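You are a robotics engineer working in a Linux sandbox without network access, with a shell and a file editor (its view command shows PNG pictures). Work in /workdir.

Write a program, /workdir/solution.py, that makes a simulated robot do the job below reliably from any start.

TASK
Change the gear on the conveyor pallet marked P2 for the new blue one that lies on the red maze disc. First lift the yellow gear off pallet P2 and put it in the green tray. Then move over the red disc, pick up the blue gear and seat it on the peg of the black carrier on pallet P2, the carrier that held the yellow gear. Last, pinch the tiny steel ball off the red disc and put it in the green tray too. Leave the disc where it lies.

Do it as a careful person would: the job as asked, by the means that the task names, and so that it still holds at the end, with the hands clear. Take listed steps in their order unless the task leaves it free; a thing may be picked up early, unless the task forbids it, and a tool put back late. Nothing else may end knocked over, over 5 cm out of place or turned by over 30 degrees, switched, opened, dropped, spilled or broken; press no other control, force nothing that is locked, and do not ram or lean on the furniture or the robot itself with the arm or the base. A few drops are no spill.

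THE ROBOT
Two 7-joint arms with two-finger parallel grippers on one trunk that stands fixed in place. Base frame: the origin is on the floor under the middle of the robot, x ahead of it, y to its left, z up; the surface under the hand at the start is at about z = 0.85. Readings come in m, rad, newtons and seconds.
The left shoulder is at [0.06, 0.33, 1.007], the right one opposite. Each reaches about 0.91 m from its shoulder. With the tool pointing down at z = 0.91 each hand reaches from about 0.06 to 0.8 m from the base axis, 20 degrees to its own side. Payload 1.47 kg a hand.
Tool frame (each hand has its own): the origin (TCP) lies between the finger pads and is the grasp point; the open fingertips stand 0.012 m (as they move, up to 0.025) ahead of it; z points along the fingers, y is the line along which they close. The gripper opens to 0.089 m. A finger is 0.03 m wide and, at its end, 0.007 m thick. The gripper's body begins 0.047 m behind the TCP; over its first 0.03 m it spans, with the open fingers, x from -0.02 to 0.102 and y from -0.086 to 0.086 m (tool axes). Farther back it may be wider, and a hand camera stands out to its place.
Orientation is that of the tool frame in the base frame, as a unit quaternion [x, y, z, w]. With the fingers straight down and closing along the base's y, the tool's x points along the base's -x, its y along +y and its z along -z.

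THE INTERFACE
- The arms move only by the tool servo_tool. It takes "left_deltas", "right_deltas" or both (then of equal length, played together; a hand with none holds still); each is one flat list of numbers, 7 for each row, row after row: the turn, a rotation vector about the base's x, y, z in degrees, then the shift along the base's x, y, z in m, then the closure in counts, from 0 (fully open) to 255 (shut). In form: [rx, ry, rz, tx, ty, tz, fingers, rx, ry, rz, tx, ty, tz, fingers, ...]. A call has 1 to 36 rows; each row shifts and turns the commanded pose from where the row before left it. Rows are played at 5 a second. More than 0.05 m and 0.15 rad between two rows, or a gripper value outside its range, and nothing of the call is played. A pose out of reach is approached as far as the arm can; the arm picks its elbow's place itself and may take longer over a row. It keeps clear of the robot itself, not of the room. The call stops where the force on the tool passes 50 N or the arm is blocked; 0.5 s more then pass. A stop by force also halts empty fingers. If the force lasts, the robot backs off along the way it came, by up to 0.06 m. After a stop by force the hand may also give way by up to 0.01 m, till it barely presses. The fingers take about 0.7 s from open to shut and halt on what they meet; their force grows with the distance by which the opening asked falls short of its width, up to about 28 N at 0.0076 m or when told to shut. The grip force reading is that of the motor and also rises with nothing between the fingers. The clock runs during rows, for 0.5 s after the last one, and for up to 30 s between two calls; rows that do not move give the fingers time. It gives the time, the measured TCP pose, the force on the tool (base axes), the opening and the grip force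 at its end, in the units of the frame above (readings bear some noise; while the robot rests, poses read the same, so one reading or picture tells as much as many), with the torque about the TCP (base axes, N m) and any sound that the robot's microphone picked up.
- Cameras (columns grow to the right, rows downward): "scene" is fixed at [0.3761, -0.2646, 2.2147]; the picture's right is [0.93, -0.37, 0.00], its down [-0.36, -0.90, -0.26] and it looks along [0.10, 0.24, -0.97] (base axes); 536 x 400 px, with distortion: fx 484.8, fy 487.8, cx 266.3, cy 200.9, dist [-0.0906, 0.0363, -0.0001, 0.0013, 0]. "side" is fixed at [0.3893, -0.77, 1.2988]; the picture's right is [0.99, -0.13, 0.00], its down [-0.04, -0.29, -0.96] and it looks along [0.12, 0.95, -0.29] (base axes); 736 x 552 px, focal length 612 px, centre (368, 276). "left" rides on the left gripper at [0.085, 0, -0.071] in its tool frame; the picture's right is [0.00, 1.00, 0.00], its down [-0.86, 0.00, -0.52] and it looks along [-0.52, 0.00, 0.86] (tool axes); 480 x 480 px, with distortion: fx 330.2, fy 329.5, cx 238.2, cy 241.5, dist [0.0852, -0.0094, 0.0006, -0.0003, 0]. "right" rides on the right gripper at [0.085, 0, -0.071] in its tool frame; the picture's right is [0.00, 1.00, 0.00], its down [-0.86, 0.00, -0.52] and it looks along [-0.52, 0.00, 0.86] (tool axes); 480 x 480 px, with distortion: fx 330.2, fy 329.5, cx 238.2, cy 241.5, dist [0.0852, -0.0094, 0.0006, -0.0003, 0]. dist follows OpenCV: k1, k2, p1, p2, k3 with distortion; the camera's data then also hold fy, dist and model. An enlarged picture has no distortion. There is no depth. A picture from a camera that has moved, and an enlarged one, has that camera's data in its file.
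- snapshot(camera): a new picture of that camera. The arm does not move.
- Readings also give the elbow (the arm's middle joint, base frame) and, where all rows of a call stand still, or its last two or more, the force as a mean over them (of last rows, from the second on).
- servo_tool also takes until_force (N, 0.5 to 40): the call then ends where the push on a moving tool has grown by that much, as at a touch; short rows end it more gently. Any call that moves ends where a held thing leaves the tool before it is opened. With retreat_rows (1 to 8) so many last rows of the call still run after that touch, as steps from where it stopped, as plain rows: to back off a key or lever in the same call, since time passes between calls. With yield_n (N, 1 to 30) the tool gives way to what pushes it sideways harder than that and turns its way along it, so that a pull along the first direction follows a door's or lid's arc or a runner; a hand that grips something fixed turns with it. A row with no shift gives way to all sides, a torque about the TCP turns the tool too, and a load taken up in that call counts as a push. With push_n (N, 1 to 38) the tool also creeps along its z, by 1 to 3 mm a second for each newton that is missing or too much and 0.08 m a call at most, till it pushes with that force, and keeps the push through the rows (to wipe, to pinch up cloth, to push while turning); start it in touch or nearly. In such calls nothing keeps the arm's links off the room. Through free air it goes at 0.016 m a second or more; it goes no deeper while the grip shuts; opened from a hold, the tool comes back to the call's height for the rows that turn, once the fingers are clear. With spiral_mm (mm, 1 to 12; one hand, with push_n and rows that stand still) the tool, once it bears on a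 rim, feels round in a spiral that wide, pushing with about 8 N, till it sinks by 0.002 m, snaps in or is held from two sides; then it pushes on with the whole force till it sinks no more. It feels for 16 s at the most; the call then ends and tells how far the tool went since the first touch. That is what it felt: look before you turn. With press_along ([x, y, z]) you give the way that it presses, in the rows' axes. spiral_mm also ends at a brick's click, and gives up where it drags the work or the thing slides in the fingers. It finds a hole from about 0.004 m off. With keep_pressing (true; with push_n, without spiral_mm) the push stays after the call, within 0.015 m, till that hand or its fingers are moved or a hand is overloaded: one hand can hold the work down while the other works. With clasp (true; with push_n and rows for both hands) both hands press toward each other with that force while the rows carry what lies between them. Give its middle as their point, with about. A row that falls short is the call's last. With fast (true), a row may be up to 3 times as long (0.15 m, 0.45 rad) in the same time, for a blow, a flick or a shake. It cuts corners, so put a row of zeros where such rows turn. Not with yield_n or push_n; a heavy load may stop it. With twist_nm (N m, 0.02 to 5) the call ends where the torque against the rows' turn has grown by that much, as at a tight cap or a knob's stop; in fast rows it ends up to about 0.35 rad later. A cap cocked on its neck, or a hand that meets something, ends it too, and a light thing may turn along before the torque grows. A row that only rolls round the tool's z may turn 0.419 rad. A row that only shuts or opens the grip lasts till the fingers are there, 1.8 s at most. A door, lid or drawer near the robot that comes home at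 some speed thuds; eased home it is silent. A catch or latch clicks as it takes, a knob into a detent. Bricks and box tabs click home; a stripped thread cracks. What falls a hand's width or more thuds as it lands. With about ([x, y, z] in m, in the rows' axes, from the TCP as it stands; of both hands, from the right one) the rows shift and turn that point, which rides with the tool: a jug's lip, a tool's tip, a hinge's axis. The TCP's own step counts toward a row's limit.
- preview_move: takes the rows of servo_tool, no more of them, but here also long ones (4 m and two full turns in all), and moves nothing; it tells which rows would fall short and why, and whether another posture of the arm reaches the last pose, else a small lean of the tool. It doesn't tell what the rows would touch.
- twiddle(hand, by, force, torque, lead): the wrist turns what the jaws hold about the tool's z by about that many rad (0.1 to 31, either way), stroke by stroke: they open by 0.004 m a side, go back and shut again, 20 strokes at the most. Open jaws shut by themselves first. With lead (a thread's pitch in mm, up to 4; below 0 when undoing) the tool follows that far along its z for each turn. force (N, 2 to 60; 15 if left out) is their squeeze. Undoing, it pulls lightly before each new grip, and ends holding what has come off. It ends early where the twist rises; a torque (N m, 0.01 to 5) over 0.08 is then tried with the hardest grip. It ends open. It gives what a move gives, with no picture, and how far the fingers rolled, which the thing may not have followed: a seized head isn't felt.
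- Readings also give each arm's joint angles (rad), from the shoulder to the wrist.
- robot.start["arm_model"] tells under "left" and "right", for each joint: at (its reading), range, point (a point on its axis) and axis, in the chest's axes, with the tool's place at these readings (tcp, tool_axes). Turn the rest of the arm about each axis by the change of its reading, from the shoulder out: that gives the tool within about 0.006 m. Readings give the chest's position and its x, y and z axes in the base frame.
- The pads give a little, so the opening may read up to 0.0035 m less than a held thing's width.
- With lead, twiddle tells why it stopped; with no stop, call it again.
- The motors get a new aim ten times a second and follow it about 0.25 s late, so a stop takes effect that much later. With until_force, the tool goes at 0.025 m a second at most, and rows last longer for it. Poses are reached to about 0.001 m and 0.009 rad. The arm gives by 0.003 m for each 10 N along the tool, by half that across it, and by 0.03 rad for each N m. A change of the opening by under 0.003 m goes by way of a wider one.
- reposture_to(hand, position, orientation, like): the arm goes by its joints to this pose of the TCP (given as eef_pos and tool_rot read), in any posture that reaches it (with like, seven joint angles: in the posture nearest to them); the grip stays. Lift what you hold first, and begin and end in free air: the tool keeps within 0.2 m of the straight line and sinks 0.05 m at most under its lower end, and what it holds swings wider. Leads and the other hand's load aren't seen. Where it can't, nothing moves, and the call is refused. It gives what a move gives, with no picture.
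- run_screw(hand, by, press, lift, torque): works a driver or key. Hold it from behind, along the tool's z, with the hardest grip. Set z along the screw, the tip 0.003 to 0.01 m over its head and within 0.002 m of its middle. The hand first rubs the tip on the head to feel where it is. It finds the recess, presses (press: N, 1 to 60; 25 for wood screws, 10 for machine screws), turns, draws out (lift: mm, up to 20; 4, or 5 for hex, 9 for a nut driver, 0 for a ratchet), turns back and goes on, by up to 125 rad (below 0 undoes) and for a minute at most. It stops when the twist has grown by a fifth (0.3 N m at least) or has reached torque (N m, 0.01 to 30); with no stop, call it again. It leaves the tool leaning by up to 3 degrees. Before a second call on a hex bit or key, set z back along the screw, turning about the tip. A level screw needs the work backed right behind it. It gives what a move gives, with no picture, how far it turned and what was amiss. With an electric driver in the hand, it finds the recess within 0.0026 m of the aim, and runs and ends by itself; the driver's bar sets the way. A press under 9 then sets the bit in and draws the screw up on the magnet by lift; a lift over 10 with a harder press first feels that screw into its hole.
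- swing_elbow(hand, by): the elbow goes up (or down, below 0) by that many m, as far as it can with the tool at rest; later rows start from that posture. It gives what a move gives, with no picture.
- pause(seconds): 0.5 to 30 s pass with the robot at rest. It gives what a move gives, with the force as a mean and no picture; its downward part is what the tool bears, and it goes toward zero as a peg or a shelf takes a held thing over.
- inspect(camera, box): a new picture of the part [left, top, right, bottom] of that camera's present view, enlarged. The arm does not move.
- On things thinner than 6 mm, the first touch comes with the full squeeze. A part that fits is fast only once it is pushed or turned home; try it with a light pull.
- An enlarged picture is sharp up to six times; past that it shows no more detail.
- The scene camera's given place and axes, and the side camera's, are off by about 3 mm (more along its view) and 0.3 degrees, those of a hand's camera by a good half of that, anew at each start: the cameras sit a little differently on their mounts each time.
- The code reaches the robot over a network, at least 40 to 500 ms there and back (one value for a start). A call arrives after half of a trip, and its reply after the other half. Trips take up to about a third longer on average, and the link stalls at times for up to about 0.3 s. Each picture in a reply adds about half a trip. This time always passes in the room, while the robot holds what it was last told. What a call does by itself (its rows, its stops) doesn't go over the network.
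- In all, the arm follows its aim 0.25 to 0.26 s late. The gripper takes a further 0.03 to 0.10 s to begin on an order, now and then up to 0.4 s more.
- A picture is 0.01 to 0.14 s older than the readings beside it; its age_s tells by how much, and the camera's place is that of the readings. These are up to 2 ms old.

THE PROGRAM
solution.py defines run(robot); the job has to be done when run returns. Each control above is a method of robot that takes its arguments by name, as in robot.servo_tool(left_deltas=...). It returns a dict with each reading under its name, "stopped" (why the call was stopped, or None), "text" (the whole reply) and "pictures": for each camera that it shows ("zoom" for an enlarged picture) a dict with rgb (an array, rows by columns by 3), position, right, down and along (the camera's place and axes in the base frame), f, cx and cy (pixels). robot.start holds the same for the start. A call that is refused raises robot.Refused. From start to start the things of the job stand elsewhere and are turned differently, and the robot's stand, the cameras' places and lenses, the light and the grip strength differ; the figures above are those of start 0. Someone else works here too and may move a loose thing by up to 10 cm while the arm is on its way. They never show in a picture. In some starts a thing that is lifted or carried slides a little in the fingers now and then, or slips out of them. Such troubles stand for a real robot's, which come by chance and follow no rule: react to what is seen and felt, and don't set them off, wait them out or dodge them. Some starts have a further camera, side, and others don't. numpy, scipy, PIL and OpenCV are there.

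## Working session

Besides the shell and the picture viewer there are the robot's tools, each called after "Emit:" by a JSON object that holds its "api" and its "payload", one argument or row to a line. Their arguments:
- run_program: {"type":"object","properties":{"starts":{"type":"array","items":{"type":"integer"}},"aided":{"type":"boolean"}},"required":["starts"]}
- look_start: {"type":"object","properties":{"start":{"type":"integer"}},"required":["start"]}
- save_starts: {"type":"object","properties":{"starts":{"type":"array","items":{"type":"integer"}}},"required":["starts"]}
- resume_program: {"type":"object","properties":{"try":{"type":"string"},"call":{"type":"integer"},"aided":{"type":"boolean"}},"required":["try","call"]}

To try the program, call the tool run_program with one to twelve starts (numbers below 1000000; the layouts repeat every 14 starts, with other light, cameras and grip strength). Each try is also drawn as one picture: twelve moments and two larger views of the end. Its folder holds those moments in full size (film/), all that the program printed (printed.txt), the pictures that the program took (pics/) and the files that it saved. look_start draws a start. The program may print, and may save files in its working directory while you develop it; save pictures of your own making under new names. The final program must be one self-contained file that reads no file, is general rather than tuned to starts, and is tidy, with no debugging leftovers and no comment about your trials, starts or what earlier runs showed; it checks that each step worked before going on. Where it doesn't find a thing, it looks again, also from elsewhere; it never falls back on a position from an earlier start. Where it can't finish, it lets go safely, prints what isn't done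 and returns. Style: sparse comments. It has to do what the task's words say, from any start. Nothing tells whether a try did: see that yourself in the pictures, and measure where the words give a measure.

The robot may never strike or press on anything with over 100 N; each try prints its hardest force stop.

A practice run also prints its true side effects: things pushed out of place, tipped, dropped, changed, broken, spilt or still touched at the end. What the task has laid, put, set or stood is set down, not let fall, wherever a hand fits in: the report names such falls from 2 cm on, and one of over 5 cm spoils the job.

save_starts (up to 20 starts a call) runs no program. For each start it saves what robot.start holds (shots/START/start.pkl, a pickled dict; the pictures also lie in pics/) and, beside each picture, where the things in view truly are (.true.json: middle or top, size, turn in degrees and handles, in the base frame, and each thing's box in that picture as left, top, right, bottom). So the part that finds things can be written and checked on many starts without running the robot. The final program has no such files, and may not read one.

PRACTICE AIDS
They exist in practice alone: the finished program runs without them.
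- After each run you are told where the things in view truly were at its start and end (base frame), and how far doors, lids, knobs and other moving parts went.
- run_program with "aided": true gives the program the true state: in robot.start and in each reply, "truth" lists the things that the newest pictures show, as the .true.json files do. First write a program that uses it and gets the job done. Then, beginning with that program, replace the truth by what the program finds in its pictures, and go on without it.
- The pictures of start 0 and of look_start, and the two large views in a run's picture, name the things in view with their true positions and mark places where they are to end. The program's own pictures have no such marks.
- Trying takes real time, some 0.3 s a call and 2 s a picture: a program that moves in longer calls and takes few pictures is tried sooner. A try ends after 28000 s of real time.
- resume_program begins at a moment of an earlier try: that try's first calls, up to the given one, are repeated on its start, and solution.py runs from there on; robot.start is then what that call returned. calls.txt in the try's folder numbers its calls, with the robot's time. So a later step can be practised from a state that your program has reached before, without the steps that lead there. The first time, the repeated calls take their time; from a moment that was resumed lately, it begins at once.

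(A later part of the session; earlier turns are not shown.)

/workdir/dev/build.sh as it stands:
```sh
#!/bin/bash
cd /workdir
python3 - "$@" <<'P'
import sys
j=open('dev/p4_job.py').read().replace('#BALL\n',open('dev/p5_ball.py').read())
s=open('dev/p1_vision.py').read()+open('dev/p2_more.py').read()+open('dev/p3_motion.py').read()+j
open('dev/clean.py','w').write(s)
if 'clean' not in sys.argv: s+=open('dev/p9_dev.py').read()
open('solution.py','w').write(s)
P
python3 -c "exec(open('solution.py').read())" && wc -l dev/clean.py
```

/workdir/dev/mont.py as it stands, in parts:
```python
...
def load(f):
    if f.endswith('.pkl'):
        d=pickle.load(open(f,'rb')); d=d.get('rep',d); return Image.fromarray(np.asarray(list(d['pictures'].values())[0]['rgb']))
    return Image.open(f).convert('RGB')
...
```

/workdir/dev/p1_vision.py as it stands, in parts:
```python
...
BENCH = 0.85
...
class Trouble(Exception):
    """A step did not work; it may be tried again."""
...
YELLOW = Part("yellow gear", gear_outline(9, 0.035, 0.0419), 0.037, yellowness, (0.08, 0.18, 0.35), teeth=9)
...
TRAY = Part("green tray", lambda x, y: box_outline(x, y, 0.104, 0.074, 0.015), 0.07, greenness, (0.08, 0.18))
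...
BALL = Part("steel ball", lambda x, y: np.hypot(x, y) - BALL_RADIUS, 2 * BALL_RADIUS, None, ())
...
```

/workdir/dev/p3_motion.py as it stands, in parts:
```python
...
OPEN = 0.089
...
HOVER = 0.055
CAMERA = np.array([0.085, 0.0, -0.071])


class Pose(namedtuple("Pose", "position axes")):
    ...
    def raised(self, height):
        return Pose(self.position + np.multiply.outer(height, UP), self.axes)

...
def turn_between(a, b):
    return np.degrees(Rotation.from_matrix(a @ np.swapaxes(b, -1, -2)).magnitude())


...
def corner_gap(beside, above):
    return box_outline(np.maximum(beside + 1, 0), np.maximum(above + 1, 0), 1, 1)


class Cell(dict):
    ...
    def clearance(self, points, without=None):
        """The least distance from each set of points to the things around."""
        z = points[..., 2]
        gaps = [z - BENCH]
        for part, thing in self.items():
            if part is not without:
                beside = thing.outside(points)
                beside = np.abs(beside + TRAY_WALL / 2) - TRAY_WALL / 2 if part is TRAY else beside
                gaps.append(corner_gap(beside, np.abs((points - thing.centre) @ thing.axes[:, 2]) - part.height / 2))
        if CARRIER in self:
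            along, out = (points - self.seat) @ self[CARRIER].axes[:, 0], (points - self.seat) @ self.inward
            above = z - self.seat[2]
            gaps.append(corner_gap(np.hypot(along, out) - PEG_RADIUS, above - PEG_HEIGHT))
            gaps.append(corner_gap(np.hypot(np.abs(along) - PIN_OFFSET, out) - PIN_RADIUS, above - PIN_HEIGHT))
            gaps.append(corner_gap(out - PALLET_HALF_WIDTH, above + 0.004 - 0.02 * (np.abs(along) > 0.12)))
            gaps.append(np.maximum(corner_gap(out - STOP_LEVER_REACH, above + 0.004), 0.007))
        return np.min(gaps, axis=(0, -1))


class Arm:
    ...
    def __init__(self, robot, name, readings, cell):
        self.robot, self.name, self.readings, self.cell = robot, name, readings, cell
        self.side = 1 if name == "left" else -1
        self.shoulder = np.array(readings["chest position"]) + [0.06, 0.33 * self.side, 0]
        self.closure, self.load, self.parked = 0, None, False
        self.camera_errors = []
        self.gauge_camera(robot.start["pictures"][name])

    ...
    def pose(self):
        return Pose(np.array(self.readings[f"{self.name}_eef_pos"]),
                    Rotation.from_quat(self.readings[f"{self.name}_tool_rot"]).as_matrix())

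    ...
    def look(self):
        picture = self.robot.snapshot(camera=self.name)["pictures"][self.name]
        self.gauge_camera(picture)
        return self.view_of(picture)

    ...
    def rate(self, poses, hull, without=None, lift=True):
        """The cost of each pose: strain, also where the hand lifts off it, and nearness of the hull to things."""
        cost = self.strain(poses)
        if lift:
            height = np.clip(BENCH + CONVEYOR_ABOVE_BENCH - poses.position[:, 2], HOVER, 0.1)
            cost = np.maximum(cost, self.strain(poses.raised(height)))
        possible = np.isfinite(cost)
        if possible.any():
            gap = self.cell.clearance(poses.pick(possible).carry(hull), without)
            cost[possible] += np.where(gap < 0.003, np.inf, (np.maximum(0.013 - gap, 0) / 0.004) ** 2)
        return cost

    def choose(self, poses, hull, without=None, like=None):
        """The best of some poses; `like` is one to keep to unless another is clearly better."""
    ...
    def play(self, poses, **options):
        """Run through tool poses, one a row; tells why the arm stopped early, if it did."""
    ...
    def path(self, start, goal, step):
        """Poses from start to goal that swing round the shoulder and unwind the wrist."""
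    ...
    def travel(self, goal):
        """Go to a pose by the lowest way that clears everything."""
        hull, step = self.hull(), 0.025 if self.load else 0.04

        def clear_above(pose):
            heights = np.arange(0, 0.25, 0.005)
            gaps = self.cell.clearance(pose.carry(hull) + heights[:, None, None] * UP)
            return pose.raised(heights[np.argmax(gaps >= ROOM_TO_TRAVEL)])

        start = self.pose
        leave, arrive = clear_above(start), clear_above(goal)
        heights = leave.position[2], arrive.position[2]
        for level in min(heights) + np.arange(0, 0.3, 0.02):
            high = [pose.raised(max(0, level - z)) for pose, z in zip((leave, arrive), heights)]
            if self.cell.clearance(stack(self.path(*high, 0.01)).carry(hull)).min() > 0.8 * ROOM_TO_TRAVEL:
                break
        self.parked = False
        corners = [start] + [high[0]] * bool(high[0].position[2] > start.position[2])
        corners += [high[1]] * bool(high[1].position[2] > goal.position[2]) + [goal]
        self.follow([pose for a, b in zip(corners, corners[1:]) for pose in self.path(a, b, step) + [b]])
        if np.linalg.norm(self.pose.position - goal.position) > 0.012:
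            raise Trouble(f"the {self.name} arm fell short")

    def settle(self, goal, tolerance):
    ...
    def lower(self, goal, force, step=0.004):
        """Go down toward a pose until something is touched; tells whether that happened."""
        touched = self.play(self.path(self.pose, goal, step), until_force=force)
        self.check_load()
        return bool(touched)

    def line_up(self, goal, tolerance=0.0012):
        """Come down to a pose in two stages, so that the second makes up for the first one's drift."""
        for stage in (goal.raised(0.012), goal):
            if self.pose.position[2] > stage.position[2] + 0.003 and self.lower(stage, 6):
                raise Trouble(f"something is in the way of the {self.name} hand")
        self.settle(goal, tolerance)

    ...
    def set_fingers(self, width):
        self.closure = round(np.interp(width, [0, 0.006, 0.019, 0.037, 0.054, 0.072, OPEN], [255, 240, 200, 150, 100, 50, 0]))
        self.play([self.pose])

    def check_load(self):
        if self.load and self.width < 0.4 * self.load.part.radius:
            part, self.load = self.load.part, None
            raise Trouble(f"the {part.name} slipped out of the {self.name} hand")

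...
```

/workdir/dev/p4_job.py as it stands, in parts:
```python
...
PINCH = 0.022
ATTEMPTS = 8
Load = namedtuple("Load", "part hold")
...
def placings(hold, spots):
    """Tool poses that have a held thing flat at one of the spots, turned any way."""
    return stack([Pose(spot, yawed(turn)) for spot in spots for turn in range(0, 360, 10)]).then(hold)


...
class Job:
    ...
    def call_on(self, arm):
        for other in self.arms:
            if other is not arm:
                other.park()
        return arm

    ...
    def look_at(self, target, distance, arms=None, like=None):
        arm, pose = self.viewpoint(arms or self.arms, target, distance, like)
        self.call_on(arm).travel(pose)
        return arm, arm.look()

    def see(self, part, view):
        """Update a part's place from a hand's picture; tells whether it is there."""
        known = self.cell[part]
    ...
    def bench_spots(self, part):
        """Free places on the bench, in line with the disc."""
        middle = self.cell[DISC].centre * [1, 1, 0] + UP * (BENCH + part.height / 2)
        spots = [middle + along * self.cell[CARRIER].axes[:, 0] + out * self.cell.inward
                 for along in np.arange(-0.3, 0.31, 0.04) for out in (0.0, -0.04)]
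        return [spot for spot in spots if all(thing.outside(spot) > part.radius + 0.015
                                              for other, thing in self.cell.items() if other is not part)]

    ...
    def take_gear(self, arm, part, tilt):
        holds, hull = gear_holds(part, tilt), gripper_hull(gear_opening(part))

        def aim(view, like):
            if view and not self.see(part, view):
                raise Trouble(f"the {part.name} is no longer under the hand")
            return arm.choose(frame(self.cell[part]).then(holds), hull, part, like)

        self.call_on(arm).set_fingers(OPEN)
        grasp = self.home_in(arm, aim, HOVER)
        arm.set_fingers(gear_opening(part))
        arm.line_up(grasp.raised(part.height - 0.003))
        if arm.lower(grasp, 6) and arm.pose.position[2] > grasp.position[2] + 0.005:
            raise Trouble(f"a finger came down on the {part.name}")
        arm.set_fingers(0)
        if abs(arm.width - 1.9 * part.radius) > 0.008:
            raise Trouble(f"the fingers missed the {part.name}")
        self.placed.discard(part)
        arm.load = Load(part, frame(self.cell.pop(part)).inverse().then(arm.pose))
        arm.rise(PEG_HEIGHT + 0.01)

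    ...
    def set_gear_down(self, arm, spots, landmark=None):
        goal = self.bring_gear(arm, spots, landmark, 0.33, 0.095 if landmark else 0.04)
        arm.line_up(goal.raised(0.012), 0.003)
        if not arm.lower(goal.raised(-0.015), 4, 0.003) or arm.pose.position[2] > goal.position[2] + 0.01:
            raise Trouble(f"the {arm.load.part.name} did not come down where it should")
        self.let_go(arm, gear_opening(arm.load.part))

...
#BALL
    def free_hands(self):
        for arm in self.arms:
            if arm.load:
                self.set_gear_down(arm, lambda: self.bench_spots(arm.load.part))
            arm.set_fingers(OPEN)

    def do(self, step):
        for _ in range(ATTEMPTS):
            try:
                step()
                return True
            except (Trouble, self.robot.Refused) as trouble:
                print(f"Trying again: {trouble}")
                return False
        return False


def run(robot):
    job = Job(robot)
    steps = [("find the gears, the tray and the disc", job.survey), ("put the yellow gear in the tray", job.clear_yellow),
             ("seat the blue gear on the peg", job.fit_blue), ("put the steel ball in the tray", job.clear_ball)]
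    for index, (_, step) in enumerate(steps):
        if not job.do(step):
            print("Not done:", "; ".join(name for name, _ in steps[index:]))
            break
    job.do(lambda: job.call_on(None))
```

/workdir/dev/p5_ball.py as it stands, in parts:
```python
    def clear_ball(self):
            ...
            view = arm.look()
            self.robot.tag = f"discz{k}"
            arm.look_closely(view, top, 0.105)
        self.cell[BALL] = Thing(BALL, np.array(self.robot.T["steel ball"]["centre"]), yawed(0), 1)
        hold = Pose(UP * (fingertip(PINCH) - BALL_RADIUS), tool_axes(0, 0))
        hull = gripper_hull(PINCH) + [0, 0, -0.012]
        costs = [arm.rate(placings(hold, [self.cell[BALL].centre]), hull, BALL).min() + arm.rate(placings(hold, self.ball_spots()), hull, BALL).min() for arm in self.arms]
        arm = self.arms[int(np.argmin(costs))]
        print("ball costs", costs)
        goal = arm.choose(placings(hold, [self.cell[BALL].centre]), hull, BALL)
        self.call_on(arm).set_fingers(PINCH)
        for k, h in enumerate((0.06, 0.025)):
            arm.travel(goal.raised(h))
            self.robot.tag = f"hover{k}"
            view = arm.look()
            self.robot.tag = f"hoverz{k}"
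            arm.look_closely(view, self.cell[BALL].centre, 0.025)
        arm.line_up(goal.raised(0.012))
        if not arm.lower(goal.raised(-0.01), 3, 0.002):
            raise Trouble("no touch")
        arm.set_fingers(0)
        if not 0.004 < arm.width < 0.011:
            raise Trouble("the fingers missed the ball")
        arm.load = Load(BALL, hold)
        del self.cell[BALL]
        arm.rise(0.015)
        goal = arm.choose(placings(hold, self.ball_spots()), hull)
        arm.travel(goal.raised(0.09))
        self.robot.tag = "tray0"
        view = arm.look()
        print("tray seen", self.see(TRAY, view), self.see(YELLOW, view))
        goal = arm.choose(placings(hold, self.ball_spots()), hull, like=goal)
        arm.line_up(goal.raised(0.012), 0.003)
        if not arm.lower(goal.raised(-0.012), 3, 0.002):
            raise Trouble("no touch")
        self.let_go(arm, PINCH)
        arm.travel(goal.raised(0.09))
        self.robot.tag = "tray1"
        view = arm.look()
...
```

Emit:
{"api": "run_program", "payload": {
  "starts": [0,3,8],
  "aided": true
}}

```text
start 0: the program ran to its end; ended at 159 s after 86 calls; force stops 0; side effects: none; picture: runs/008_start0/film.png
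truly, at the start (base frame, m): 9-tooth gear middle [0.733, -0.144, 1.026], turned -73.0 degrees; good tray top [0.511, 0.196, 0.854], turned 179.0 degrees; 12-tooth gear middle [0.46, -0.06, 0.892], turned -90.0 degrees; carrier top [0.732, -0.143, 1.008], turned -90.0 degrees; steel ball middle [0.402, -0.098, 0.878], turned -125.0 degrees; maze disc middle [0.44, -0.06, 0.862], turned -90.0 degrees; inspection stop finger middle [0.707, -0.23, 0.983], slid to -0.0 (shut 0.0, open 0.042); passed-parts tray middle [0.511, 0.196, 0.885], turned 179.0 degrees; gear carrier middle [0.732, -0.143, 1.015], turned -90.0 degrees; conveyor pallet middle [0.732, -0.143, 0.995], turned -90.0 degrees; loading stop finger middle [0.707, 0.13, 0.983], slid to -0.0 (shut 0.0, open 0.042)
truly, at the end (base frame, m): 9-tooth gear middle [0.529, 0.205, 0.872], turned -40.0 degrees; good tray top [0.511, 0.196, 0.854], turned 179.0 degrees; 12-tooth gear middle [0.732, -0.142, 1.026], turned -70.0 degrees; carrier top [0.733, -0.143, 1.008], turned -90.0 degrees; steel ball middle [0.452, 0.2, 0.858], turned -84.0 degrees; start button middle [0.352, -0.607, 0.918], slid to -0.0 (shut 0.0, open 0.004); 10-tooth gear middle [0.36, 0.8, 0.868], turned 90.0 degrees
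truly, parts that move: inspection stop finger slides from 0 (shut) to 42 (open) mm: -0 at the start, -0 to -0 on the way, -0 at the end; loading stop finger slides from 0 (shut) to 42 (open) mm: -0 at the start, -0 to -0 on the way, -0 at the end; right bend wheel turns from 0 (shut) to 360 (open) degrees: 0 at the start, 0 to 0 on the way, 0 at the end; start button slides from 0 (shut) to 4 (open) mm: -0 at the start, -0 to -0 on the way, -0 at the end
PLAN yellow gear right 22 None
PLAN blue gear right 30 None
ball costs [np.float64(0.07038578952484145), np.float64(2.0778999083550747)]
tray seen True True
end 158.8 pictures 27

start 3: the program ran to its end; ended at 130 s after 52 calls; force stops 0; side effects: gear blue was dragged, not carried; picture: runs/008_start3/film.png
truly, at the start (base frame, m): 9-tooth gear middle [0.783, -0.094, 1.026], turned -73.0 degrees; good tray top [0.471, 0.461, 0.854], turned 110.0 degrees; 12-tooth gear middle [0.51, -0.01, 0.892], turned -90.0 degrees; carrier top [0.782, -0.093, 1.008], turned -90.0 degrees; start button middle [0.402, -0.557, 0.918], slid to -0.0 (shut 0.0, open 0.004); mode switch middle [0.478, -0.562, 0.924], turned to 0.0 degrees (shut 0.0, open 90.0); stop button middle [0.402, -0.613, 0.918], slid to -0.0 (shut 0.0, open 0.004); loading stop switch middle [0.478, -0.628, 0.924], turned to 0.0 degrees (shut 0.0, open 90.0); jog button middle [0.402, -0.669, 0.918], slid to -0.0 (shut 0.0, open 0.004); inspection stop switch middle [0.478, -0.694, 0.924], turned to 0.0 degrees (shut 0.0, open 90.0); check button middle [0.402, -0.725, 0.918], slid to -0.0 (shut 0.0, open 0.004); ring light switch middle [0.478, -0.76, 0.924], turned to 0.0 degrees (shut 0.0, open 90.0); reset button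 middle [0.402, -0.781, 0.918], slid to -0.0 (shut 0.0, open 0.004); speed dial middle [0.562, -0.782, 0.924], turned to 90.0 degrees (shut 0.0, open 180.0); emergency stop middle [0.425, -0.865, 0.946], slid to 0.0 (shut 0.0, open 0.009)
truly, at the end (base frame, m): 9-tooth gear middle [0.478, 0.464, 0.872], turned 10.0 degrees; good tray top [0.471, 0.461, 0.854], turned 110.0 degrees; 12-tooth gear middle [0.453, -0.024, 0.892], turned -90.0 degrees; carrier top [0.782, -0.093, 1.008], turned -90.0 degrees; steel ball middle [0.449, 0.063, 0.878], turned -54.0 degrees; start button middle [0.402, -0.557, 0.918], slid to -0.0 (shut 0.0, open 0.004); stop button middle [0.402, -0.613, 0.918], slid to -0.0 (shut 0.0, open 0.004); jog button middle [0.402, -0.669, 0.918], slid to -0.0 (shut 0.0, open 0.004); check button middle [0.402, -0.725, 0.918], slid to -0.0 (shut 0.0, open 0.004); mode switch middle [0.478, -0.562, 0.924], turned to 0.0 degrees (shut 0.0, open 90.0); loading stop switch middle [0.478, -0.628, 0.924], turned to 0.0 degrees (shut 0.0, open 90.0); reset button middle [0.402, -0.781, 0.918], slid to -0.0 (shut 0.0, open 0.004); inspection stop switch middle [0.478, -0.694, 0.924], turned to 0.0 degrees (shut 0.0, open 90.0); ring light switch middle [0.478, -0.76, 0.924], turned to 0.0 degrees (shut 0.0, open 90.0); passed-parts tray middle [0.471, 0.461, 0.885], turned 110.0 degrees; emergency stop middle [0.425, -0.865, 0.946], slid to 0.0 (shut 0.0, open 0.009)
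truly, parts that move: start button slides from 0 (shut) to 4 (open) mm: -0 at the start, -0 to -0 on the way, -0 at the end; mode switch turns from 0 (shut) to 90 (open) degrees: 0 at the start, 0 to 0 on the way, 0 at the end; stop button slides from 0 (shut) to 4 (open) mm: -0 at the start, -0 to -0 on the way, -0 at the end; loading stop switch turns from 0 (shut) to 90 (open) degrees: 0 at the start, 0 to 0 on the way, 0 at the end; jog button slides from 0 (shut) to 4 (open) mm: -0 at the start, -0 to -0 on the way, -0 at the end; inspection stop switch turns from 0 (shut) to 90 (open) degrees: 0 at the start, 0 to 0 on the way, 0 at the end; check button slides from 0 (shut) to 4 (open) mm: -0 at the start, -0 to -0 on the way, -0 at the end; ring light switch turns from 0 (shut) to 90 (open) degrees: 0 at the start, 0 to 0 on the way, 0 at the end
PLAN yellow gear right 38 [0.53936821 0.28746296 0.8685    ]
PLAN yellow gear left 12 None
PLAN blue gear right 38 None
Trying again: the blue gear is no longer under the hand
Not done: seat the blue gear on the peg; put the steel ball in the tray
end 130.2 pictures 11

start 8: the program ran to its end; ended at 160 s after 81 calls; force stops 0; side effects: red disc ball is still touched; picture: runs/008_start8/film.png
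truly, at the start (base frame, m): 9-tooth gear middle [0.583, -0.194, 1.026], turned -73.0 degrees; good tray top [0.249, 0.232, 0.854], turned 143.0 degrees; 12-tooth gear middle [0.31, -0.11, 0.892], turned -90.0 degrees; carrier top [0.582, -0.193, 1.008], turned -90.0 degrees; mode switch middle [0.278, -0.662, 0.924], turned to 0.0 degrees (shut 0.0, open 90.0); loading stop switch middle [0.278, -0.728, 0.924], turned to 0.0 degrees (shut 0.0, open 90.0); start button middle [0.202, -0.657, 0.918], slid to -0.0 (shut 0.0, open 0.004); conveyor pallet middle [0.583, 0.167, 0.995], turned -90.0 degrees; stop button middle [0.202, -0.713, 0.918], slid to -0.0 (shut 0.0, open 0.004); inspection stop switch middle [0.278, -0.794, 0.924], turned to 0.0 degrees (shut 0.0, open 90.0); jog button middle [0.202, -0.769, 0.918], slid to -0.0 (shut 0.0, open 0.004); ring light switch middle [0.278, -0.86, 0.924], turned to 0.0 degrees (shut 0.0, open 90.0); check button middle [0.202, -0.825, 0.918], slid to -0.0 (shut 0.0, open 0.004); passed-parts tray middle [0.249, 0.232, 0.885], turned 143.0 degrees; reset button middle [0.202, -0.881, 0.918], slid to -0.0 (shut 0.0, open 0.004); gear carrier middle [0.582, -0.193, 1.015], turned -90.0 degrees
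truly, at the end (base frame, m): 9-tooth gear middle [0.251, 0.227, 0.872], turned -50.0 degrees; good tray top [0.249, 0.232, 0.854], turned 143.0 degrees; 12-tooth gear middle [0.583, -0.193, 1.026], turned -89.0 degrees; carrier top [0.582, -0.193, 1.008], turned -90.0 degrees; steel ball middle [0.2, -0.578, 1.183], turned 2.0 degrees; start button middle [0.202, -0.657, 0.918], slid to -0.0 (shut 0.0, open 0.004); mode switch middle [0.278, -0.662, 0.924], turned to 0.0 degrees (shut 0.0, open 90.0); stop button middle [0.202, -0.713, 0.918], slid to -0.0 (shut 0.0, open 0.004); loading stop switch middle [0.278, -0.728, 0.924], turned to 0.0 degrees (shut 0.0, open 90.0); jog button middle [0.202, -0.769, 0.918], slid to -0.0 (shut 0.0, open 0.004); inspection stop switch middle [0.278, -0.794, 0.924], turned to 0.0 degrees (shut 0.0, open 90.0); check button middle [0.202, -0.825, 0.918], slid to -0.0 (shut 0.0, open 0.004); 10-tooth gear middle [0.21, 0.75, 0.868], turned 90.0 degrees; 14-tooth gear middle [0.325, 0.755, 0.868], turned 85.0 degrees; ring light switch middle [0.278, -0.86, 0.924], turned to 0.0 degrees (shut 0.0, open 90.0); reset button middle [0.202, -0.881, 0.918], slid to -0.0 (shut 0.0, open 0.004)
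truly, parts that move: mode switch turns from 0 (shut) to 90 (open) degrees: 0 at the start, 0 to 0 on the way, 0 at the end; loading stop switch turns from 0 (shut) to 90 (open) degrees: 0 at the start, 0 to 0 on the way, 0 at the end; start button slides from 0 (shut) to 4 (open) mm: -0 at the start, -0 to -0 on the way, -0 at the end; stop button slides from 0 (shut) to 4 (open) mm: -0 at the start, -0 to -0 on the way, -0 at the end; inspection stop switch turns from 0 (shut) to 90 (open) degrees: 0 at the start, 0 to 0 on the way, 0 at the end; jog button slides from 0 (shut) to 4 (open) mm: -0 at the start, -0 to -0 on the way, -0 at the end; ring light switch turns from 0 (shut) to 90 (open) degrees: 0 at the start, 0 to 0 on the way, 0 at the end; check button slides from 0 (shut) to 4 (open) mm: -0 at the start, -0 to -0 on the way, -0 at the end
PLAN yellow gear right 0 None
PLAN blue gear right 12 None
ball costs [np.float64(2.2619327552719373), np.float64(2.041341861061357)]
tray seen True True
Trying again: no touch
Not done: put the steel ball in the tray
end 160.4 pictures 25
```

```bash
cd /workdir && cut -c1-210 runs/008_start3/log.txt; tail -12 runs/008_start8/log.txt | cut -c1-230
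```

```text
   #1 t7.5 l 34r [0.1998, 0.5793, 1.2066] az60 tilt0 err [-0.1, -0.7, -0.3] w 0.0888 j [-0.5, -0.6, -0.3, 1.8, -0.2, 1.9, 0.2] F [-0.1, 1.0, -0.2] 
   #2 t11.9 r 18r [0.1989, -0.5804, 1.2078] az-60 tilt0 err [-1.0, -0.4, 0.9] w 0.0888 j [-0.8, -0.5, -0.1, 1.8, -0.1, 1.8, 0.1] F [-0.2, -0.1, 0.3] 
   #3 picture 1 snapshot scene 
 see yellow gear True [0.783, -0.088, 1.028] err [-0.1, 5.6, 2.5] yaw 74 lean 0.0 sup 0.33 0.6s
 see blue gear True [0.524, -0.017, 0.893] err [14.0, -7.5, 0.5] yaw 179 lean 0.0 sup 0.61 0.2s
 see green tray True [0.479, 0.461, 0.885] err [7.9, -0.5, 0.0] yaw 110 lean 0.0 sup 0.56 0.1s
 see red disc True [0.4996, -0.0126, 0.862] yaw 81 lean 0.0 sup 0.61 0.1s
   #4 t19.9 r 28r [0.7259, -0.1072, 1.1386] az19 tilt36 err [1.3, 0.6, 0.4] w 0.0888 j [-0.1, 0.4, 0.5, 1.4, -0.3, 0.8, 0.1] F [0.2, -0.8, 0.0] 
   #5 picture 2 snapshot right 
 see yellow gear True [0.782, -0.094, 1.027] err [-0.6, 0.5, 0.7] yaw 87 lean 0.0 sup 0.94 0.2s
PLAN yellow gear right 38 [0.53936821 0.28746296 0.8685    ] 1.9s
   #6 t23.3 r 1r [0.7258, -0.1077, 1.1386] az19 tilt36 err [-0.1, -0.5, 0.0] w 0.0888 j [-0.1, 0.4, 0.5, 1.4, -0.3, 0.8, 0.1] F [-0.6, 0.3, -0.2] 
   #7 t25.1 r 4r [0.7836, -0.0933, 1.0915] az37 tilt38 err [1.2, 0.2, -2.0] w 0.0888 j [-0.1, 0.7, 0.6, 1.1, -0.2, 0.8, -0.3] F [-0.8, 0.5, -0.3] 
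   #8 picture 3 snapshot right 
 see yellow gear True [0.782, -0.093, 1.026] err [-0.7, 0.6, 0.4] yaw 87 lean 0.0 sup 0.96 0.2s
   #9 t26.7 r 1r [0.7834, -0.0932, 1.0913] az37 tilt38 err [-0.2, 0.1, -0.2] w 0.0888 j [-0.1, 0.7, 0.6, 1.1, -0.2, 0.8, -0.3] F [-0.2, 1.2, -0.3] 
   #10 t27.8 r 2r [0.7815, -0.0927, 1.0857] az37 tilt38 err [-0.8, 0.7, 1.6] w 0.0888 j [-0.1, 0.6, 0.6, 1.2, -0.2, 0.8, -0.3] F [0.9, 0.0, 0.1] {'until_force': 6}
   #11 t29.4 r 4r [0.7825, -0.0945, 1.0712] az37 tilt38 err [0.2, -1.1, -0.9] w 0.0888 j [-0.1, 0.6, 0.6, 1.2, -0.2, 0.7, -0.3] F [0.7, -0.6, -0.2] {'until_force': 6}
   #12 t32.1 r 9r [0.7817, -0.0937, 1.037] az37 tilt38 err [-0.6, -0.3, -1.1] w 0.0888 j [-0.1, 0.7, 0.6, 1.3, -0.2, 0.6, -0.3] F [0.1, 0.9, 0.7] {'until_force': 6}
   #13 t34.0 r 1r [0.7816, -0.0935, 1.0381] az37 tilt38 err [-0.1, 0.2, 1.1] w 0.0826 j [-0.1, 0.7, 0.6, 1.3, -0.2, 0.7, -0.3] F [0.4, 0.1, 0.6] 
      truth 9-tooth gear [0.783, -0.093, 1.057] tilt 0
   #14 t36.2 r 7r [0.7821, -0.0933, 1.0678] az37 tilt38 err [0.5, 0.2, -0.3] w 0.0826 j [-0.1, 0.6, 0.6, 1.2, -0.2, 0.7, -0.3] F [-0.2, 0.4, -0.8] {'until_force': 20}
      truth 9-tooth gear [0.539, 0.289, 0.909] tilt 0
   #15 t43.1 r 30r [0.5381, 0.2892, 0.9204] az50 tilt38 err [-0.6, 2.0, 0.2] w 0.0826 j [0.6, 0.8, 0.4, 1.3, -0.6, 0.4, 0.4] F [0.8, -0.3, -0.9] 
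   #16 picture 4 snapshot right 
 load [0.539, 0.289, 0.908] err [-0.1, 0.2, -1.1] hold [-7.3, 0.6, 10.2] tilt 37.2 cam [-0.5, 1.1, 0.5]
      truth 9-tooth gear [0.54, 0.286, 0.892] tilt 1
   #17 t45.3 r 4r [0.5385, 0.2861, 0.9039] az50 tilt37 err [-0.2, -1.5, -1.1] w 0.0826 j [0.6, 0.8, 0.4, 1.4, -0.6, 0.4, 0.4] F [0.7, -0.3, -0.6] {'until_force': 6}
      truth 9-tooth gear [0.54, 0.287, 0.882] tilt 1
   #18 t46.7 r 3r [0.5393, 0.2867, 0.8938] az50 tilt37 err [0.6, -0.9, 0.8] w 0.0826 j [0.6, 0.8, 0.3, 1.4, -0.6, 0.4, 0.4] F [0.8, -0.4, -0.5] {'until_force': 6}
      truth 9-tooth gear [0.54, 0.288, 0.869] tilt 0
   #19 t49.0 r 10r [0.5388, 0.2883, 0.8804] az50 tilt37 err [0.1, 0.7, 14.4] w 0.0826 j [0.7, 0.9, 0.3, 1.4, -0.6, 0.4, 0.4] F [0.3, 0.6, -0.5] {'until_force': 4} stopped:stopped in row 8 (right hand): the forc
   #20 t50.2 r 1r [0.539, 0.2881, 0.8801] az50 tilt37 err [0.2, -0.2, -0.3] w 0.0886 j [0.7, 0.9, 0.3, 1.3, -0.6, 0.4, 0.4] F [-0.3, 0.4, 0.0] 
   #21 t52.6 r 8r [0.5383, 0.288, 0.9171] az50 tilt37 err [-0.7, -0.1, 0.0] w 0.0886 j [0.6, 0.8, 0.4, 1.3, -0.6, 0.4, 0.4] F [-0.3, 1.3, 0.5] {'until_force': 20}
   #22 t54.5 r 5r [0.5119, 0.2527, 0.9862] az52 tilt28 err [0.3, 0.5, 1.1] w 0.0886 j [0.6, 0.6, 0.5, 1.3, -0.4, 0.8, 0.2] F [1.1, -0.1, -0.6] 
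   #23 picture 5 snapshot right 
 see yellow gear True [0.54, 0.288, 0.868] err [-0.5, 0.0, 0.1] yaw 140 lean 0.0 sup 1.00 0.1s
PLAN yellow gear left 12 None 0.5s
   #24 t63.6 r 36r [0.3182, -0.5745, 1.1784] az-43 tilt4 err [-0.4, -0.1, -0.7] w 0.0886 j [-0.6, -0.4, -0.1, 1.8, -0.1, 1.6, 0.1] F [0.3, -0.1, -1.0] 
   #25 t65.7 r 7r [0.2012, -0.5802, 1.2053] az-60 tilt0 err [1.7, -0.1, -0.9] w 0.0886 j [-0.7, -0.5, -0.2, 1.8, -0.1, 1.8, 0.1] F [-0.2, 1.0, -0.7] 
   #26 t66.7 l 1r [0.2002, 0.5791, 1.2065] az60 tilt0 err [0.0, 0.0, 0.0] w 0.0888 j [-0.5, -0.6, -0.3, 1.8, -0.2, 1.9, 0.2] F [-0.3, 0.1, 0.1] 
   #27 t71.4 l 19r [0.5404, 0.2885, 0.9324] az-50 tilt12 err [0.9, 0.5, 1.0] w 0.0888 j [0.2, -0.0, -0.2, 2.2, 0.2, 0.8, -1.0] F [0.3, 0.3, -0.4] 
   #28 picture 6 snapshot left 
 see yellow gear True [0.54, 0.285, 0.868] err [0.4, -2.6, 0.4] yaw 140 lean 0.0 sup 0.95 0.2s
   #29 t73.0 l 1r [0.5406, 0.2884, 0.9318] az-50 tilt12 err [0.2, -0.1, -0.6] w 0.0888 j [0.2, -0.0, -0.2, 2.2, 0.2, 0.8, -1.0] F [0.4, 0.2, 0.8] 
   #30 t74.4 l 3r [0.5401, 0.2849, 0.9228] az-50 tilt12 err [-0.3, -0.5, 0.1] w 0.0888 j [0.2, 0.0, -0.2, 2.2, 0.2, 0.8, -1.0] F [0.4, -0.8, 0.8] {'until_force': 6}
   #31 t75.9 l 4r [0.5397, 0.2858, 0.9114] az-50 tilt12 err [-0.7, 0.4, 0.7] w 0.0888 j [0.2, 0.0, -0.2, 2.2, 0.2, 0.8, -1.0] F [0.3, 1.0, -0.4] {'until_force': 6}
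   #32 t78.5 l 9r [0.5407, 0.2854, 0.8764] az-50 tilt12 err [0.3, 0.0, -0.3] w 0.0888 j [0.2, 0.1, -0.2, 2.3, 0.3, 0.7, -1.0] F [0.9, -0.7, -0.8] {'until_force': 6}
   #33 t80.2 l 1r [0.5407, 0.2853, 0.8765] az-50 tilt12 err [0.0, -0.1, 0.1] w 0.0823 j [0.2, 0.1, -0.2, 2.3, 0.3, 0.7, -1.0] F [0.4, -0.3, 2.6] 
      truth 9-tooth gear [0.539, 0.288, 0.898] tilt 0
   #34 t82.3 l 7r [0.5405, 0.2857, 0.9061] az-50 tilt12 err [-0.2, 0.4, -0.4] w 0.0823 j [0.2, 0.0, -0.2, 2.2, 0.2, 0.8, -1.0] F [0.7, 0.8, -1.0] {'until_force': 20}
      truth 9-tooth gear [0.41, 0.439, 1.12] tilt 0
   #35 t86.4 l 16r [0.4127, 0.4395, 1.128] az17 tilt12 err [-1.0, -0.7, 0.1] w 0.0823 j [-0.1, -0.5, -0.1, 2.1, -0.1, 1.3, 0.1] F [-0.1, 0.0, -0.2] 
   #36 picture 7 snapshot left 
 load [0.412, 0.438, 1.12] err [1.6, -1.1, -0.0] hold [-3.2, 1.2, 7.5] tilt 12.0 cam [-0.1, 1.8]
 see green tray True [0.474, 0.461, 0.885] err [2.7, -0.4, 0.0] yaw 110 lean 0.0 sup 0.97 0.1s
      truth 9-tooth gear [0.482, 0.467, 0.966] tilt 0
   #37 t89.8 l 8r [0.4845, 0.4675, 0.9736] az21 tilt12 err [0.4, 1.9, -1.9] w 0.0823 j [-0.1, -0.2, -0.2, 2.3, -0.1, 0.8, 0.1] F [-0.3, 0.0, -0.8] 
   #38 picture 8 snapshot left 
 load [0.484, 0.466, 0.966] err [1.6, -1.2, 0.0] hold [-2.9, 1.3, 7.1] tilt 12.1 cam [-0.1, 1.8]
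 see green tray True [0.47, 0.459, 0.885] err [-1.2, -1.7, 0.0] yaw 110 lean 0.0 sup 0.38 0.3s
      truth 9-tooth gear [0.479, 0.463, 0.898] tilt 0
   #39 t95.1 l 18r [0.4816, 0.4631, 0.9055] az20 tilt12 err [1.6, -1.2, 1.4] w 0.0823 j [-0.1, -0.1, -0.2, 2.5, -0.1, 0.6, 0.1] F [0.0, 0.3, -1.1] {'until_force': 6}
      truth 9-tooth gear [0.477, 0.463, 0.883] tilt 0
   #40 t96.7 l 4r [0.4796, 0.4639, 0.891] az21 tilt12 err [-0.4, -0.4, -1.1] w 0.0823 j [-0.1, -0.1, -0.2, 2.5, -0.1, 0.6, 0.1] F [-0.8, 0.4, -0.5] {'until_force': 6}
      truth 9-tooth gear [0.478, 0.464, 0.873] tilt 0
   #41 t98.7 l 9r [0.48, 0.464, 0.8806] az20 tilt12 err [-0.0, -0.3, 15.5] w 0.0823 j [-0.1, -0.1, -0.2, 2.5, -0.0, 0.5, 0.1] F [-0.1, 0.5, 0.4] {'until_force': 4} stopped:stopped in row 6 (left hand): the forc
   #42 t99.9 l 1r [0.48, 0.464, 0.8805] az20 tilt12 err [0.0, 0.0, -0.1] w 0.0888 j [-0.1, -0.1, -0.2, 2.5, -0.0, 0.5, 0.1] F [0.5, 0.1, -0.4] 
   #43 t102.3 l 8r [0.4811, 0.4639, 0.917] az20 tilt12 err [1.1, -0.1, -0.5] w 0.0888 j [-0.1, -0.2, -0.2, 2.4, -0.1, 0.7, 0.1] F [0.1, 0.0, 0.4] {'until_force': 20}
   #44 t104.3 l 6r [0.435, 0.4486, 0.9893] az17 tilt28 err [-0.7, 0.0, -0.9] w 0.0888 j [-0.2, -0.6, -0.1, 2.7, -0.2, 0.6, 0.1] F [0.2, 0.4, -0.7] 
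   #45 picture 9 snapshot left 
 see yellow gear True [0.479, 0.463, 0.873] err [0.8, -1.2, 1.3] yaw -110 lean 0.0 sup 1.00 0.3s
 see green tray True [0.474, 0.46, 0.885] err [2.6, -1.4, 0.0] yaw 110 lean 0.0 sup 0.57 0.2s
   #46 t109.0 l 15r [0.4853, 0.0086, 0.9939] az-36 tilt28 err [-2.5, -1.1, -0.2] w 0.0888 j [0.4, -0.1, 0.2, 2.3, 0.0, 0.5, -0.0] F [0.6, -0.1, 0.0] 
   #47 picture 10 snapshot left 
 see blue gear True [0.512, -0.012, 0.893] err [1.9, -2.0, 1.1] yaw 180 lean 0.0 sup 0.94 0.2s
 see red disc True [0.49, -0.011, 0.862] err [-0.2, -1.0, 0.0] yaw 81 lean 0.0 sup 1.00 0.0s
PLAN blue gear right 38 None 0.0s
   #48 t115.8 l 26r [0.2019, 0.5804, 1.2075] az60 tilt0 err [2.0, 0.4, 0.6] w 0.0888 j [-0.4, -0.6, -0.4, 1.8, -0.2, 1.9, 0.3] F [0.1, 0.5, 0.0] 
   #49 t116.8 r 1r [0.2009, -0.5803, 1.2046] az-60 tilt0 err [0.0, 0.0, 0.0] w 0.0886 j [-0.7, -0.5, -0.2, 1.8, -0.1, 1.8, 0.1] F [0.6, 1.1, 0.0] 
      truth 12-tooth gear [0.453, -0.024, 0.892] tilt 0
   #50 t122.9 r 26r [0.5121, -0.0118, 0.965] az75 tilt38 err [0.2, 0.2, 1.1] w 0.0886 j [0.4, 0.0, 0.1, 2.2, 0.9, 0.6, -1.5] F [0.2, 0.4, -0.9] 
   #51 picture 11 snapshot right 
 see blue gear False 0.9s
TROUBLE the blue gear is no longer under the hand
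   #52 t130.2 r 26r [0.1992, -0.5808, 1.2079] az-60 tilt0 err [-0.7, -0.8, 1.0] w 0.0886 j [-0.6, -0.5, -0.2, 1.8, -0.1, 1.9, 0.1] F [-0.1, 0.2, 0.5] 
   #75 picture 25 snapshot right tray0
 see green tray True [0.255, 0.229, 0.885] err [6.3, -2.8, 0.0] yaw 143 lean 0.0 sup 0.48 0.3s
 see yellow gear True [0.252, 0.227, 0.874] err [0.7, -0.0, 2.4] yaw 70 lean 0.0 sup 0.51 2.6s
   #76 t133.3 r 17r [0.2012, 0.2688, 0.9675] az140 tilt0 err [1.8, -2.6, 64.5] w 0.0081 j [1.1, 0.5, 0.4, 1.3, -0.2, 1.3, -1.0] F [0.2, -0.2, 0.3] {'until_force': 6} right hand out of reach, approached as far as the arm can:row 2 
   #77 t134.2 r 20r [0.2011, 0.2689, 0.9676] az140 tilt0 err [1.7, -2.5, 76.6] w 0.0081 j [1.1, 0.5, 0.4, 1.3, -0.2, 1.3, -1.0] F [-0.2, 0.1, -0.4] {'until_force': 6} right hand out of reach, approached as far as the arm can:row 1
   #78 t142.0 r 36r [0.2012, 0.2688, 0.9676] az140 tilt0 err [1.3, -1.9, 71.0] w 0.0081 j [1.1, 0.5, 0.4, 1.3, -0.2, 1.3, -1.0] F [-0.4, -0.2, -0.3] {'until_force': 3}
   #79 t145.7 r 15r [0.2012, 0.2688, 0.9676] az140 tilt0 err [0.5, -0.7, 29.6] w 0.0081 j [1.1, 0.5, 0.4, 1.3, -0.2, 1.3, -1.0] F [0.0, -1.0, 0.0] {'until_force': 3}
TROUBLE no touch
      truth steel ball [0.501, -0.294, 1.099] tilt 7
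   #80 t153.7 r 36r [0.5008, -0.2937, 1.1206] az35 tilt0 err [-0.4, 0.7, -1.2] w 0.0081 j [0.3, -0.1, -0.2, 1.7, -0.0, 1.5, -0.5] F [0.1, 0.4, 0.0] 
      truth steel ball [0.2, -0.577, 1.183] tilt 7
   #81 t160.4 r 30r [0.1995, -0.5777, 1.2038] az-60 tilt0 err [0.0, 1.5, -2.1] w 0.0081 j [-0.2, -0.6, -0.4, 1.8, -0.3, 1.9, 0.3] F [0.1, 0.3, 0.9] 
```

View /workdir/runs/008_start3/film.png

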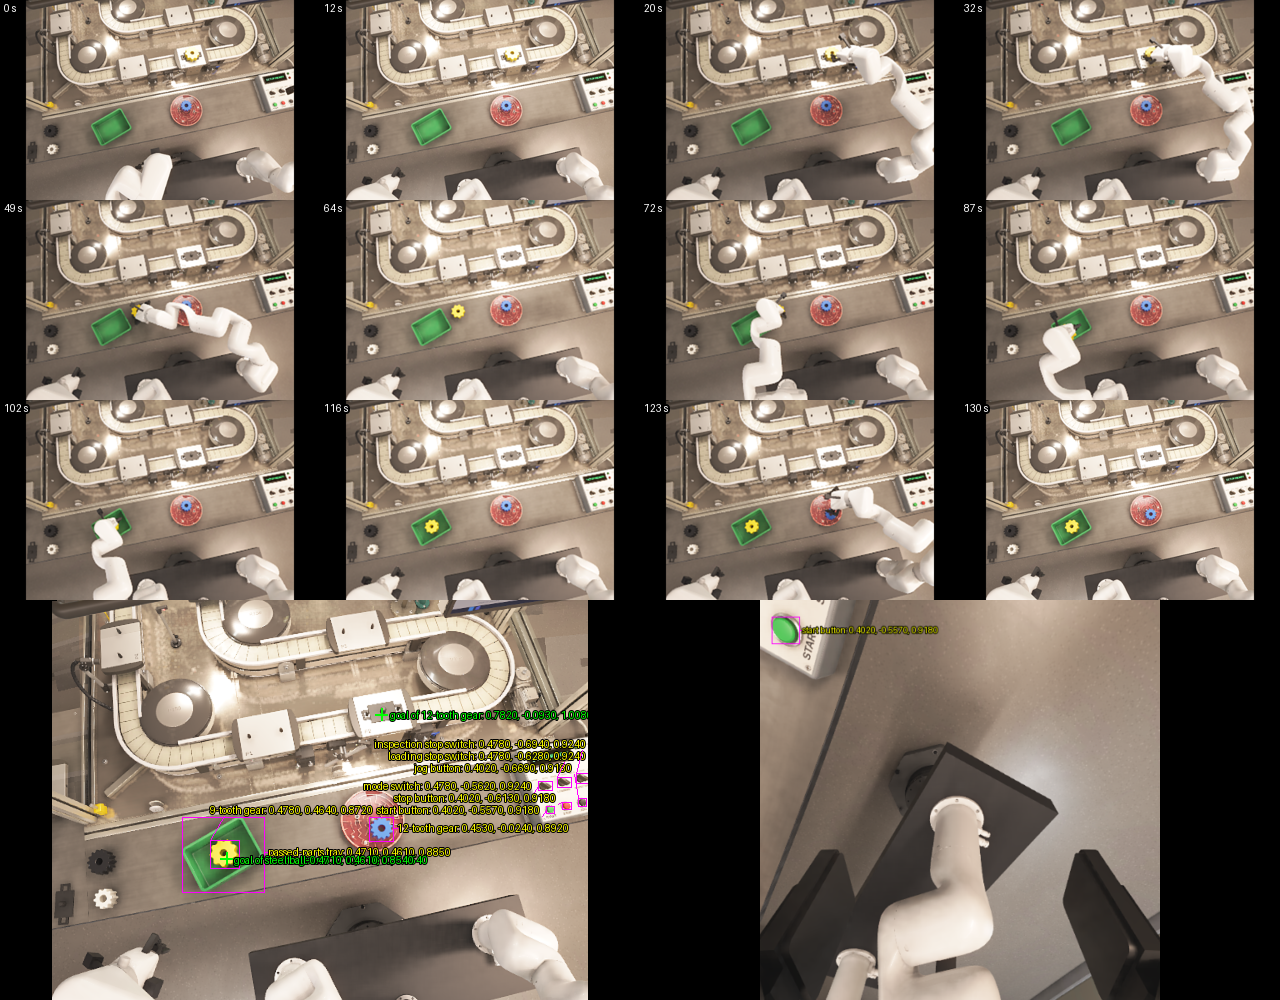

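```bash
cd /workdir && python3 - <<'E'
s=open('dev/p3_motion.py').read()
s=s.replace('''CAMERA = np.array([0.085, 0.0, -0.071])
''','''CAMERA = np.array([0.085, 0.0, -0.071])
SHOULDER = np.array([0.06, 0.33, 1.007])
''')
s=s.replace('''        gaps = [z - BENCH]
''','''        from_shoulder = np.hypot(points[..., 0] - SHOULDER[0], np.abs(points[..., 1]) - SHOULDER[1])
        gaps = [z - BENCH, corner_gap(from_shoulder - 0.1, z - SHOULDER[2] - 0.1)]
''')
s=s.replace('''        self.shoulder = np.array(readings["chest position"]) + [0.06, 0.33 * self.side, 0]
''','''        self.shoulder = SHOULDER * [1, self.side, 1]
''')
s=s.replace('''        self.camera_errors = []
''','''        self.camera_errors, self.dead_ends = [], []
''')
s=s.replace('''        possible = np.isfinite(cost)
''','''        for pose in self.dead_ends:
            cost += 3 * (np.linalg.norm(poses.position - pose.position, axis=1) < 0.04) * (turn_between(poses.axes, pose.axes) < 15)
        possible = np.isfinite(cost)
''')
s=s.replace('''        touched = self.play(self.path(self.pose, goal, step), until_force=force)
        self.check_load()
''','''        touched = self.play(self.path(self.pose, goal, step), until_force=force)
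        self.check_load()
        if not touched:
            self.check_arrival(goal)
''')
s=s.replace('''        if np.linalg.norm(self.pose.position - goal.position) > 0.012:
            raise Trouble(f"the {self.name} arm fell short")
''','''        self.check_arrival(goal)

    def check_arrival(self, goal):
        if np.linalg.norm(self.pose.position - goal.position) > 0.01:
            raise self.blocked(goal, "fell short")

    def blocked(self, goal, reason):
        """Note a pose that could not be taken, so that the next try goes another way."""
        self.dead_ends.append(goal)
        return Trouble(f"the {self.name} hand {reason}")
''')
s=s.replace('''raise Trouble(f"something is in the way of the {self.name} hand")''','''raise self.blocked(goal, "met something on its way down")''')
s=s.replace('''        self.closure = round(np.interp(width, [0, 0.006, 0.019, 0.037, 0.054, 0.072, OPEN], [255, 240, 200, 150, 100, 50, 0]))
        self.play([self.pose])
''','''        closure = round(np.interp(width, [0, 0.006, 0.019, 0.037, 0.054, 0.072, OPEN], [255, 240, 200, 150, 100, 50, 0]))
        if closure != self.closure:
            self.closure = closure
            self.play([self.pose])
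''')
open('dev/p3_motion.py','w').write(s)
s=open('dev/p4_job.py').read()
s=s.replace('''        self.call_on(arm).travel(pose)
        return arm, arm.look()
''','''        self.call_on(arm).travel(pose)
        if not arm.load:
            arm.set_fingers(OPEN)
        return arm, arm.look()
''')
s=s.replace('''            raise Trouble(f"a finger came down on the {part.name}")''','''            raise arm.blocked(grasp, f"came down on the {part.name}")''')
s=s.replace('''            raise Trouble(f"the {arm.load.part.name} did not come down where it should")''','''            raise arm.blocked(goal, f"could not set the {arm.load.part.name} down")''')
a=s.index('    def free_hands'); b=s.index('def run(')
s=s[:a]+'''    def free_hands(self):
        for arm in self.arms:
            if arm.load and arm.load.part.teeth:
                self.set_gear_down(arm, lambda: self.bench_spots(arm.load.part))
            elif not arm.load:
                arm.set_fingers(min(OPEN, arm.width + 0.016))

    def do(self, step):
        for attempt in range(ATTEMPTS):
            try:
                if attempt:
                    self.free_hands()
                step()
                return True
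            except (Trouble, self.robot.Refused) as trouble:
                print(f"Setback: {trouble}")
        return False


'''+s[b:]
s=s.replace("ATTEMPTS = 8","ATTEMPTS = 3")
open('dev/p4_job.py','w').write(s)
s=open('dev/p5_ball.py').read()
s=s.replace('''        arm.line_up(goal.raised(0.012))
''','''        goal = arm.choose(placings(hold, [np.array(self.robot.T["steel ball"]["centre"])]), hull, BALL, goal)
        arm.travel(goal.raised(0.025))
        arm.line_up(goal.raised(0.012))
''')
s=s.replace('''        print("tray seen", self.see(TRAY, view), self.see(YELLOW, view))''','''        self.see(TRAY, view)''').replace('''        print("ball costs", costs)\n''','')
open('dev/p5_ball.py','w').write(s)
E
dev/build.sh
```

```text
1063 dev/clean.py
```

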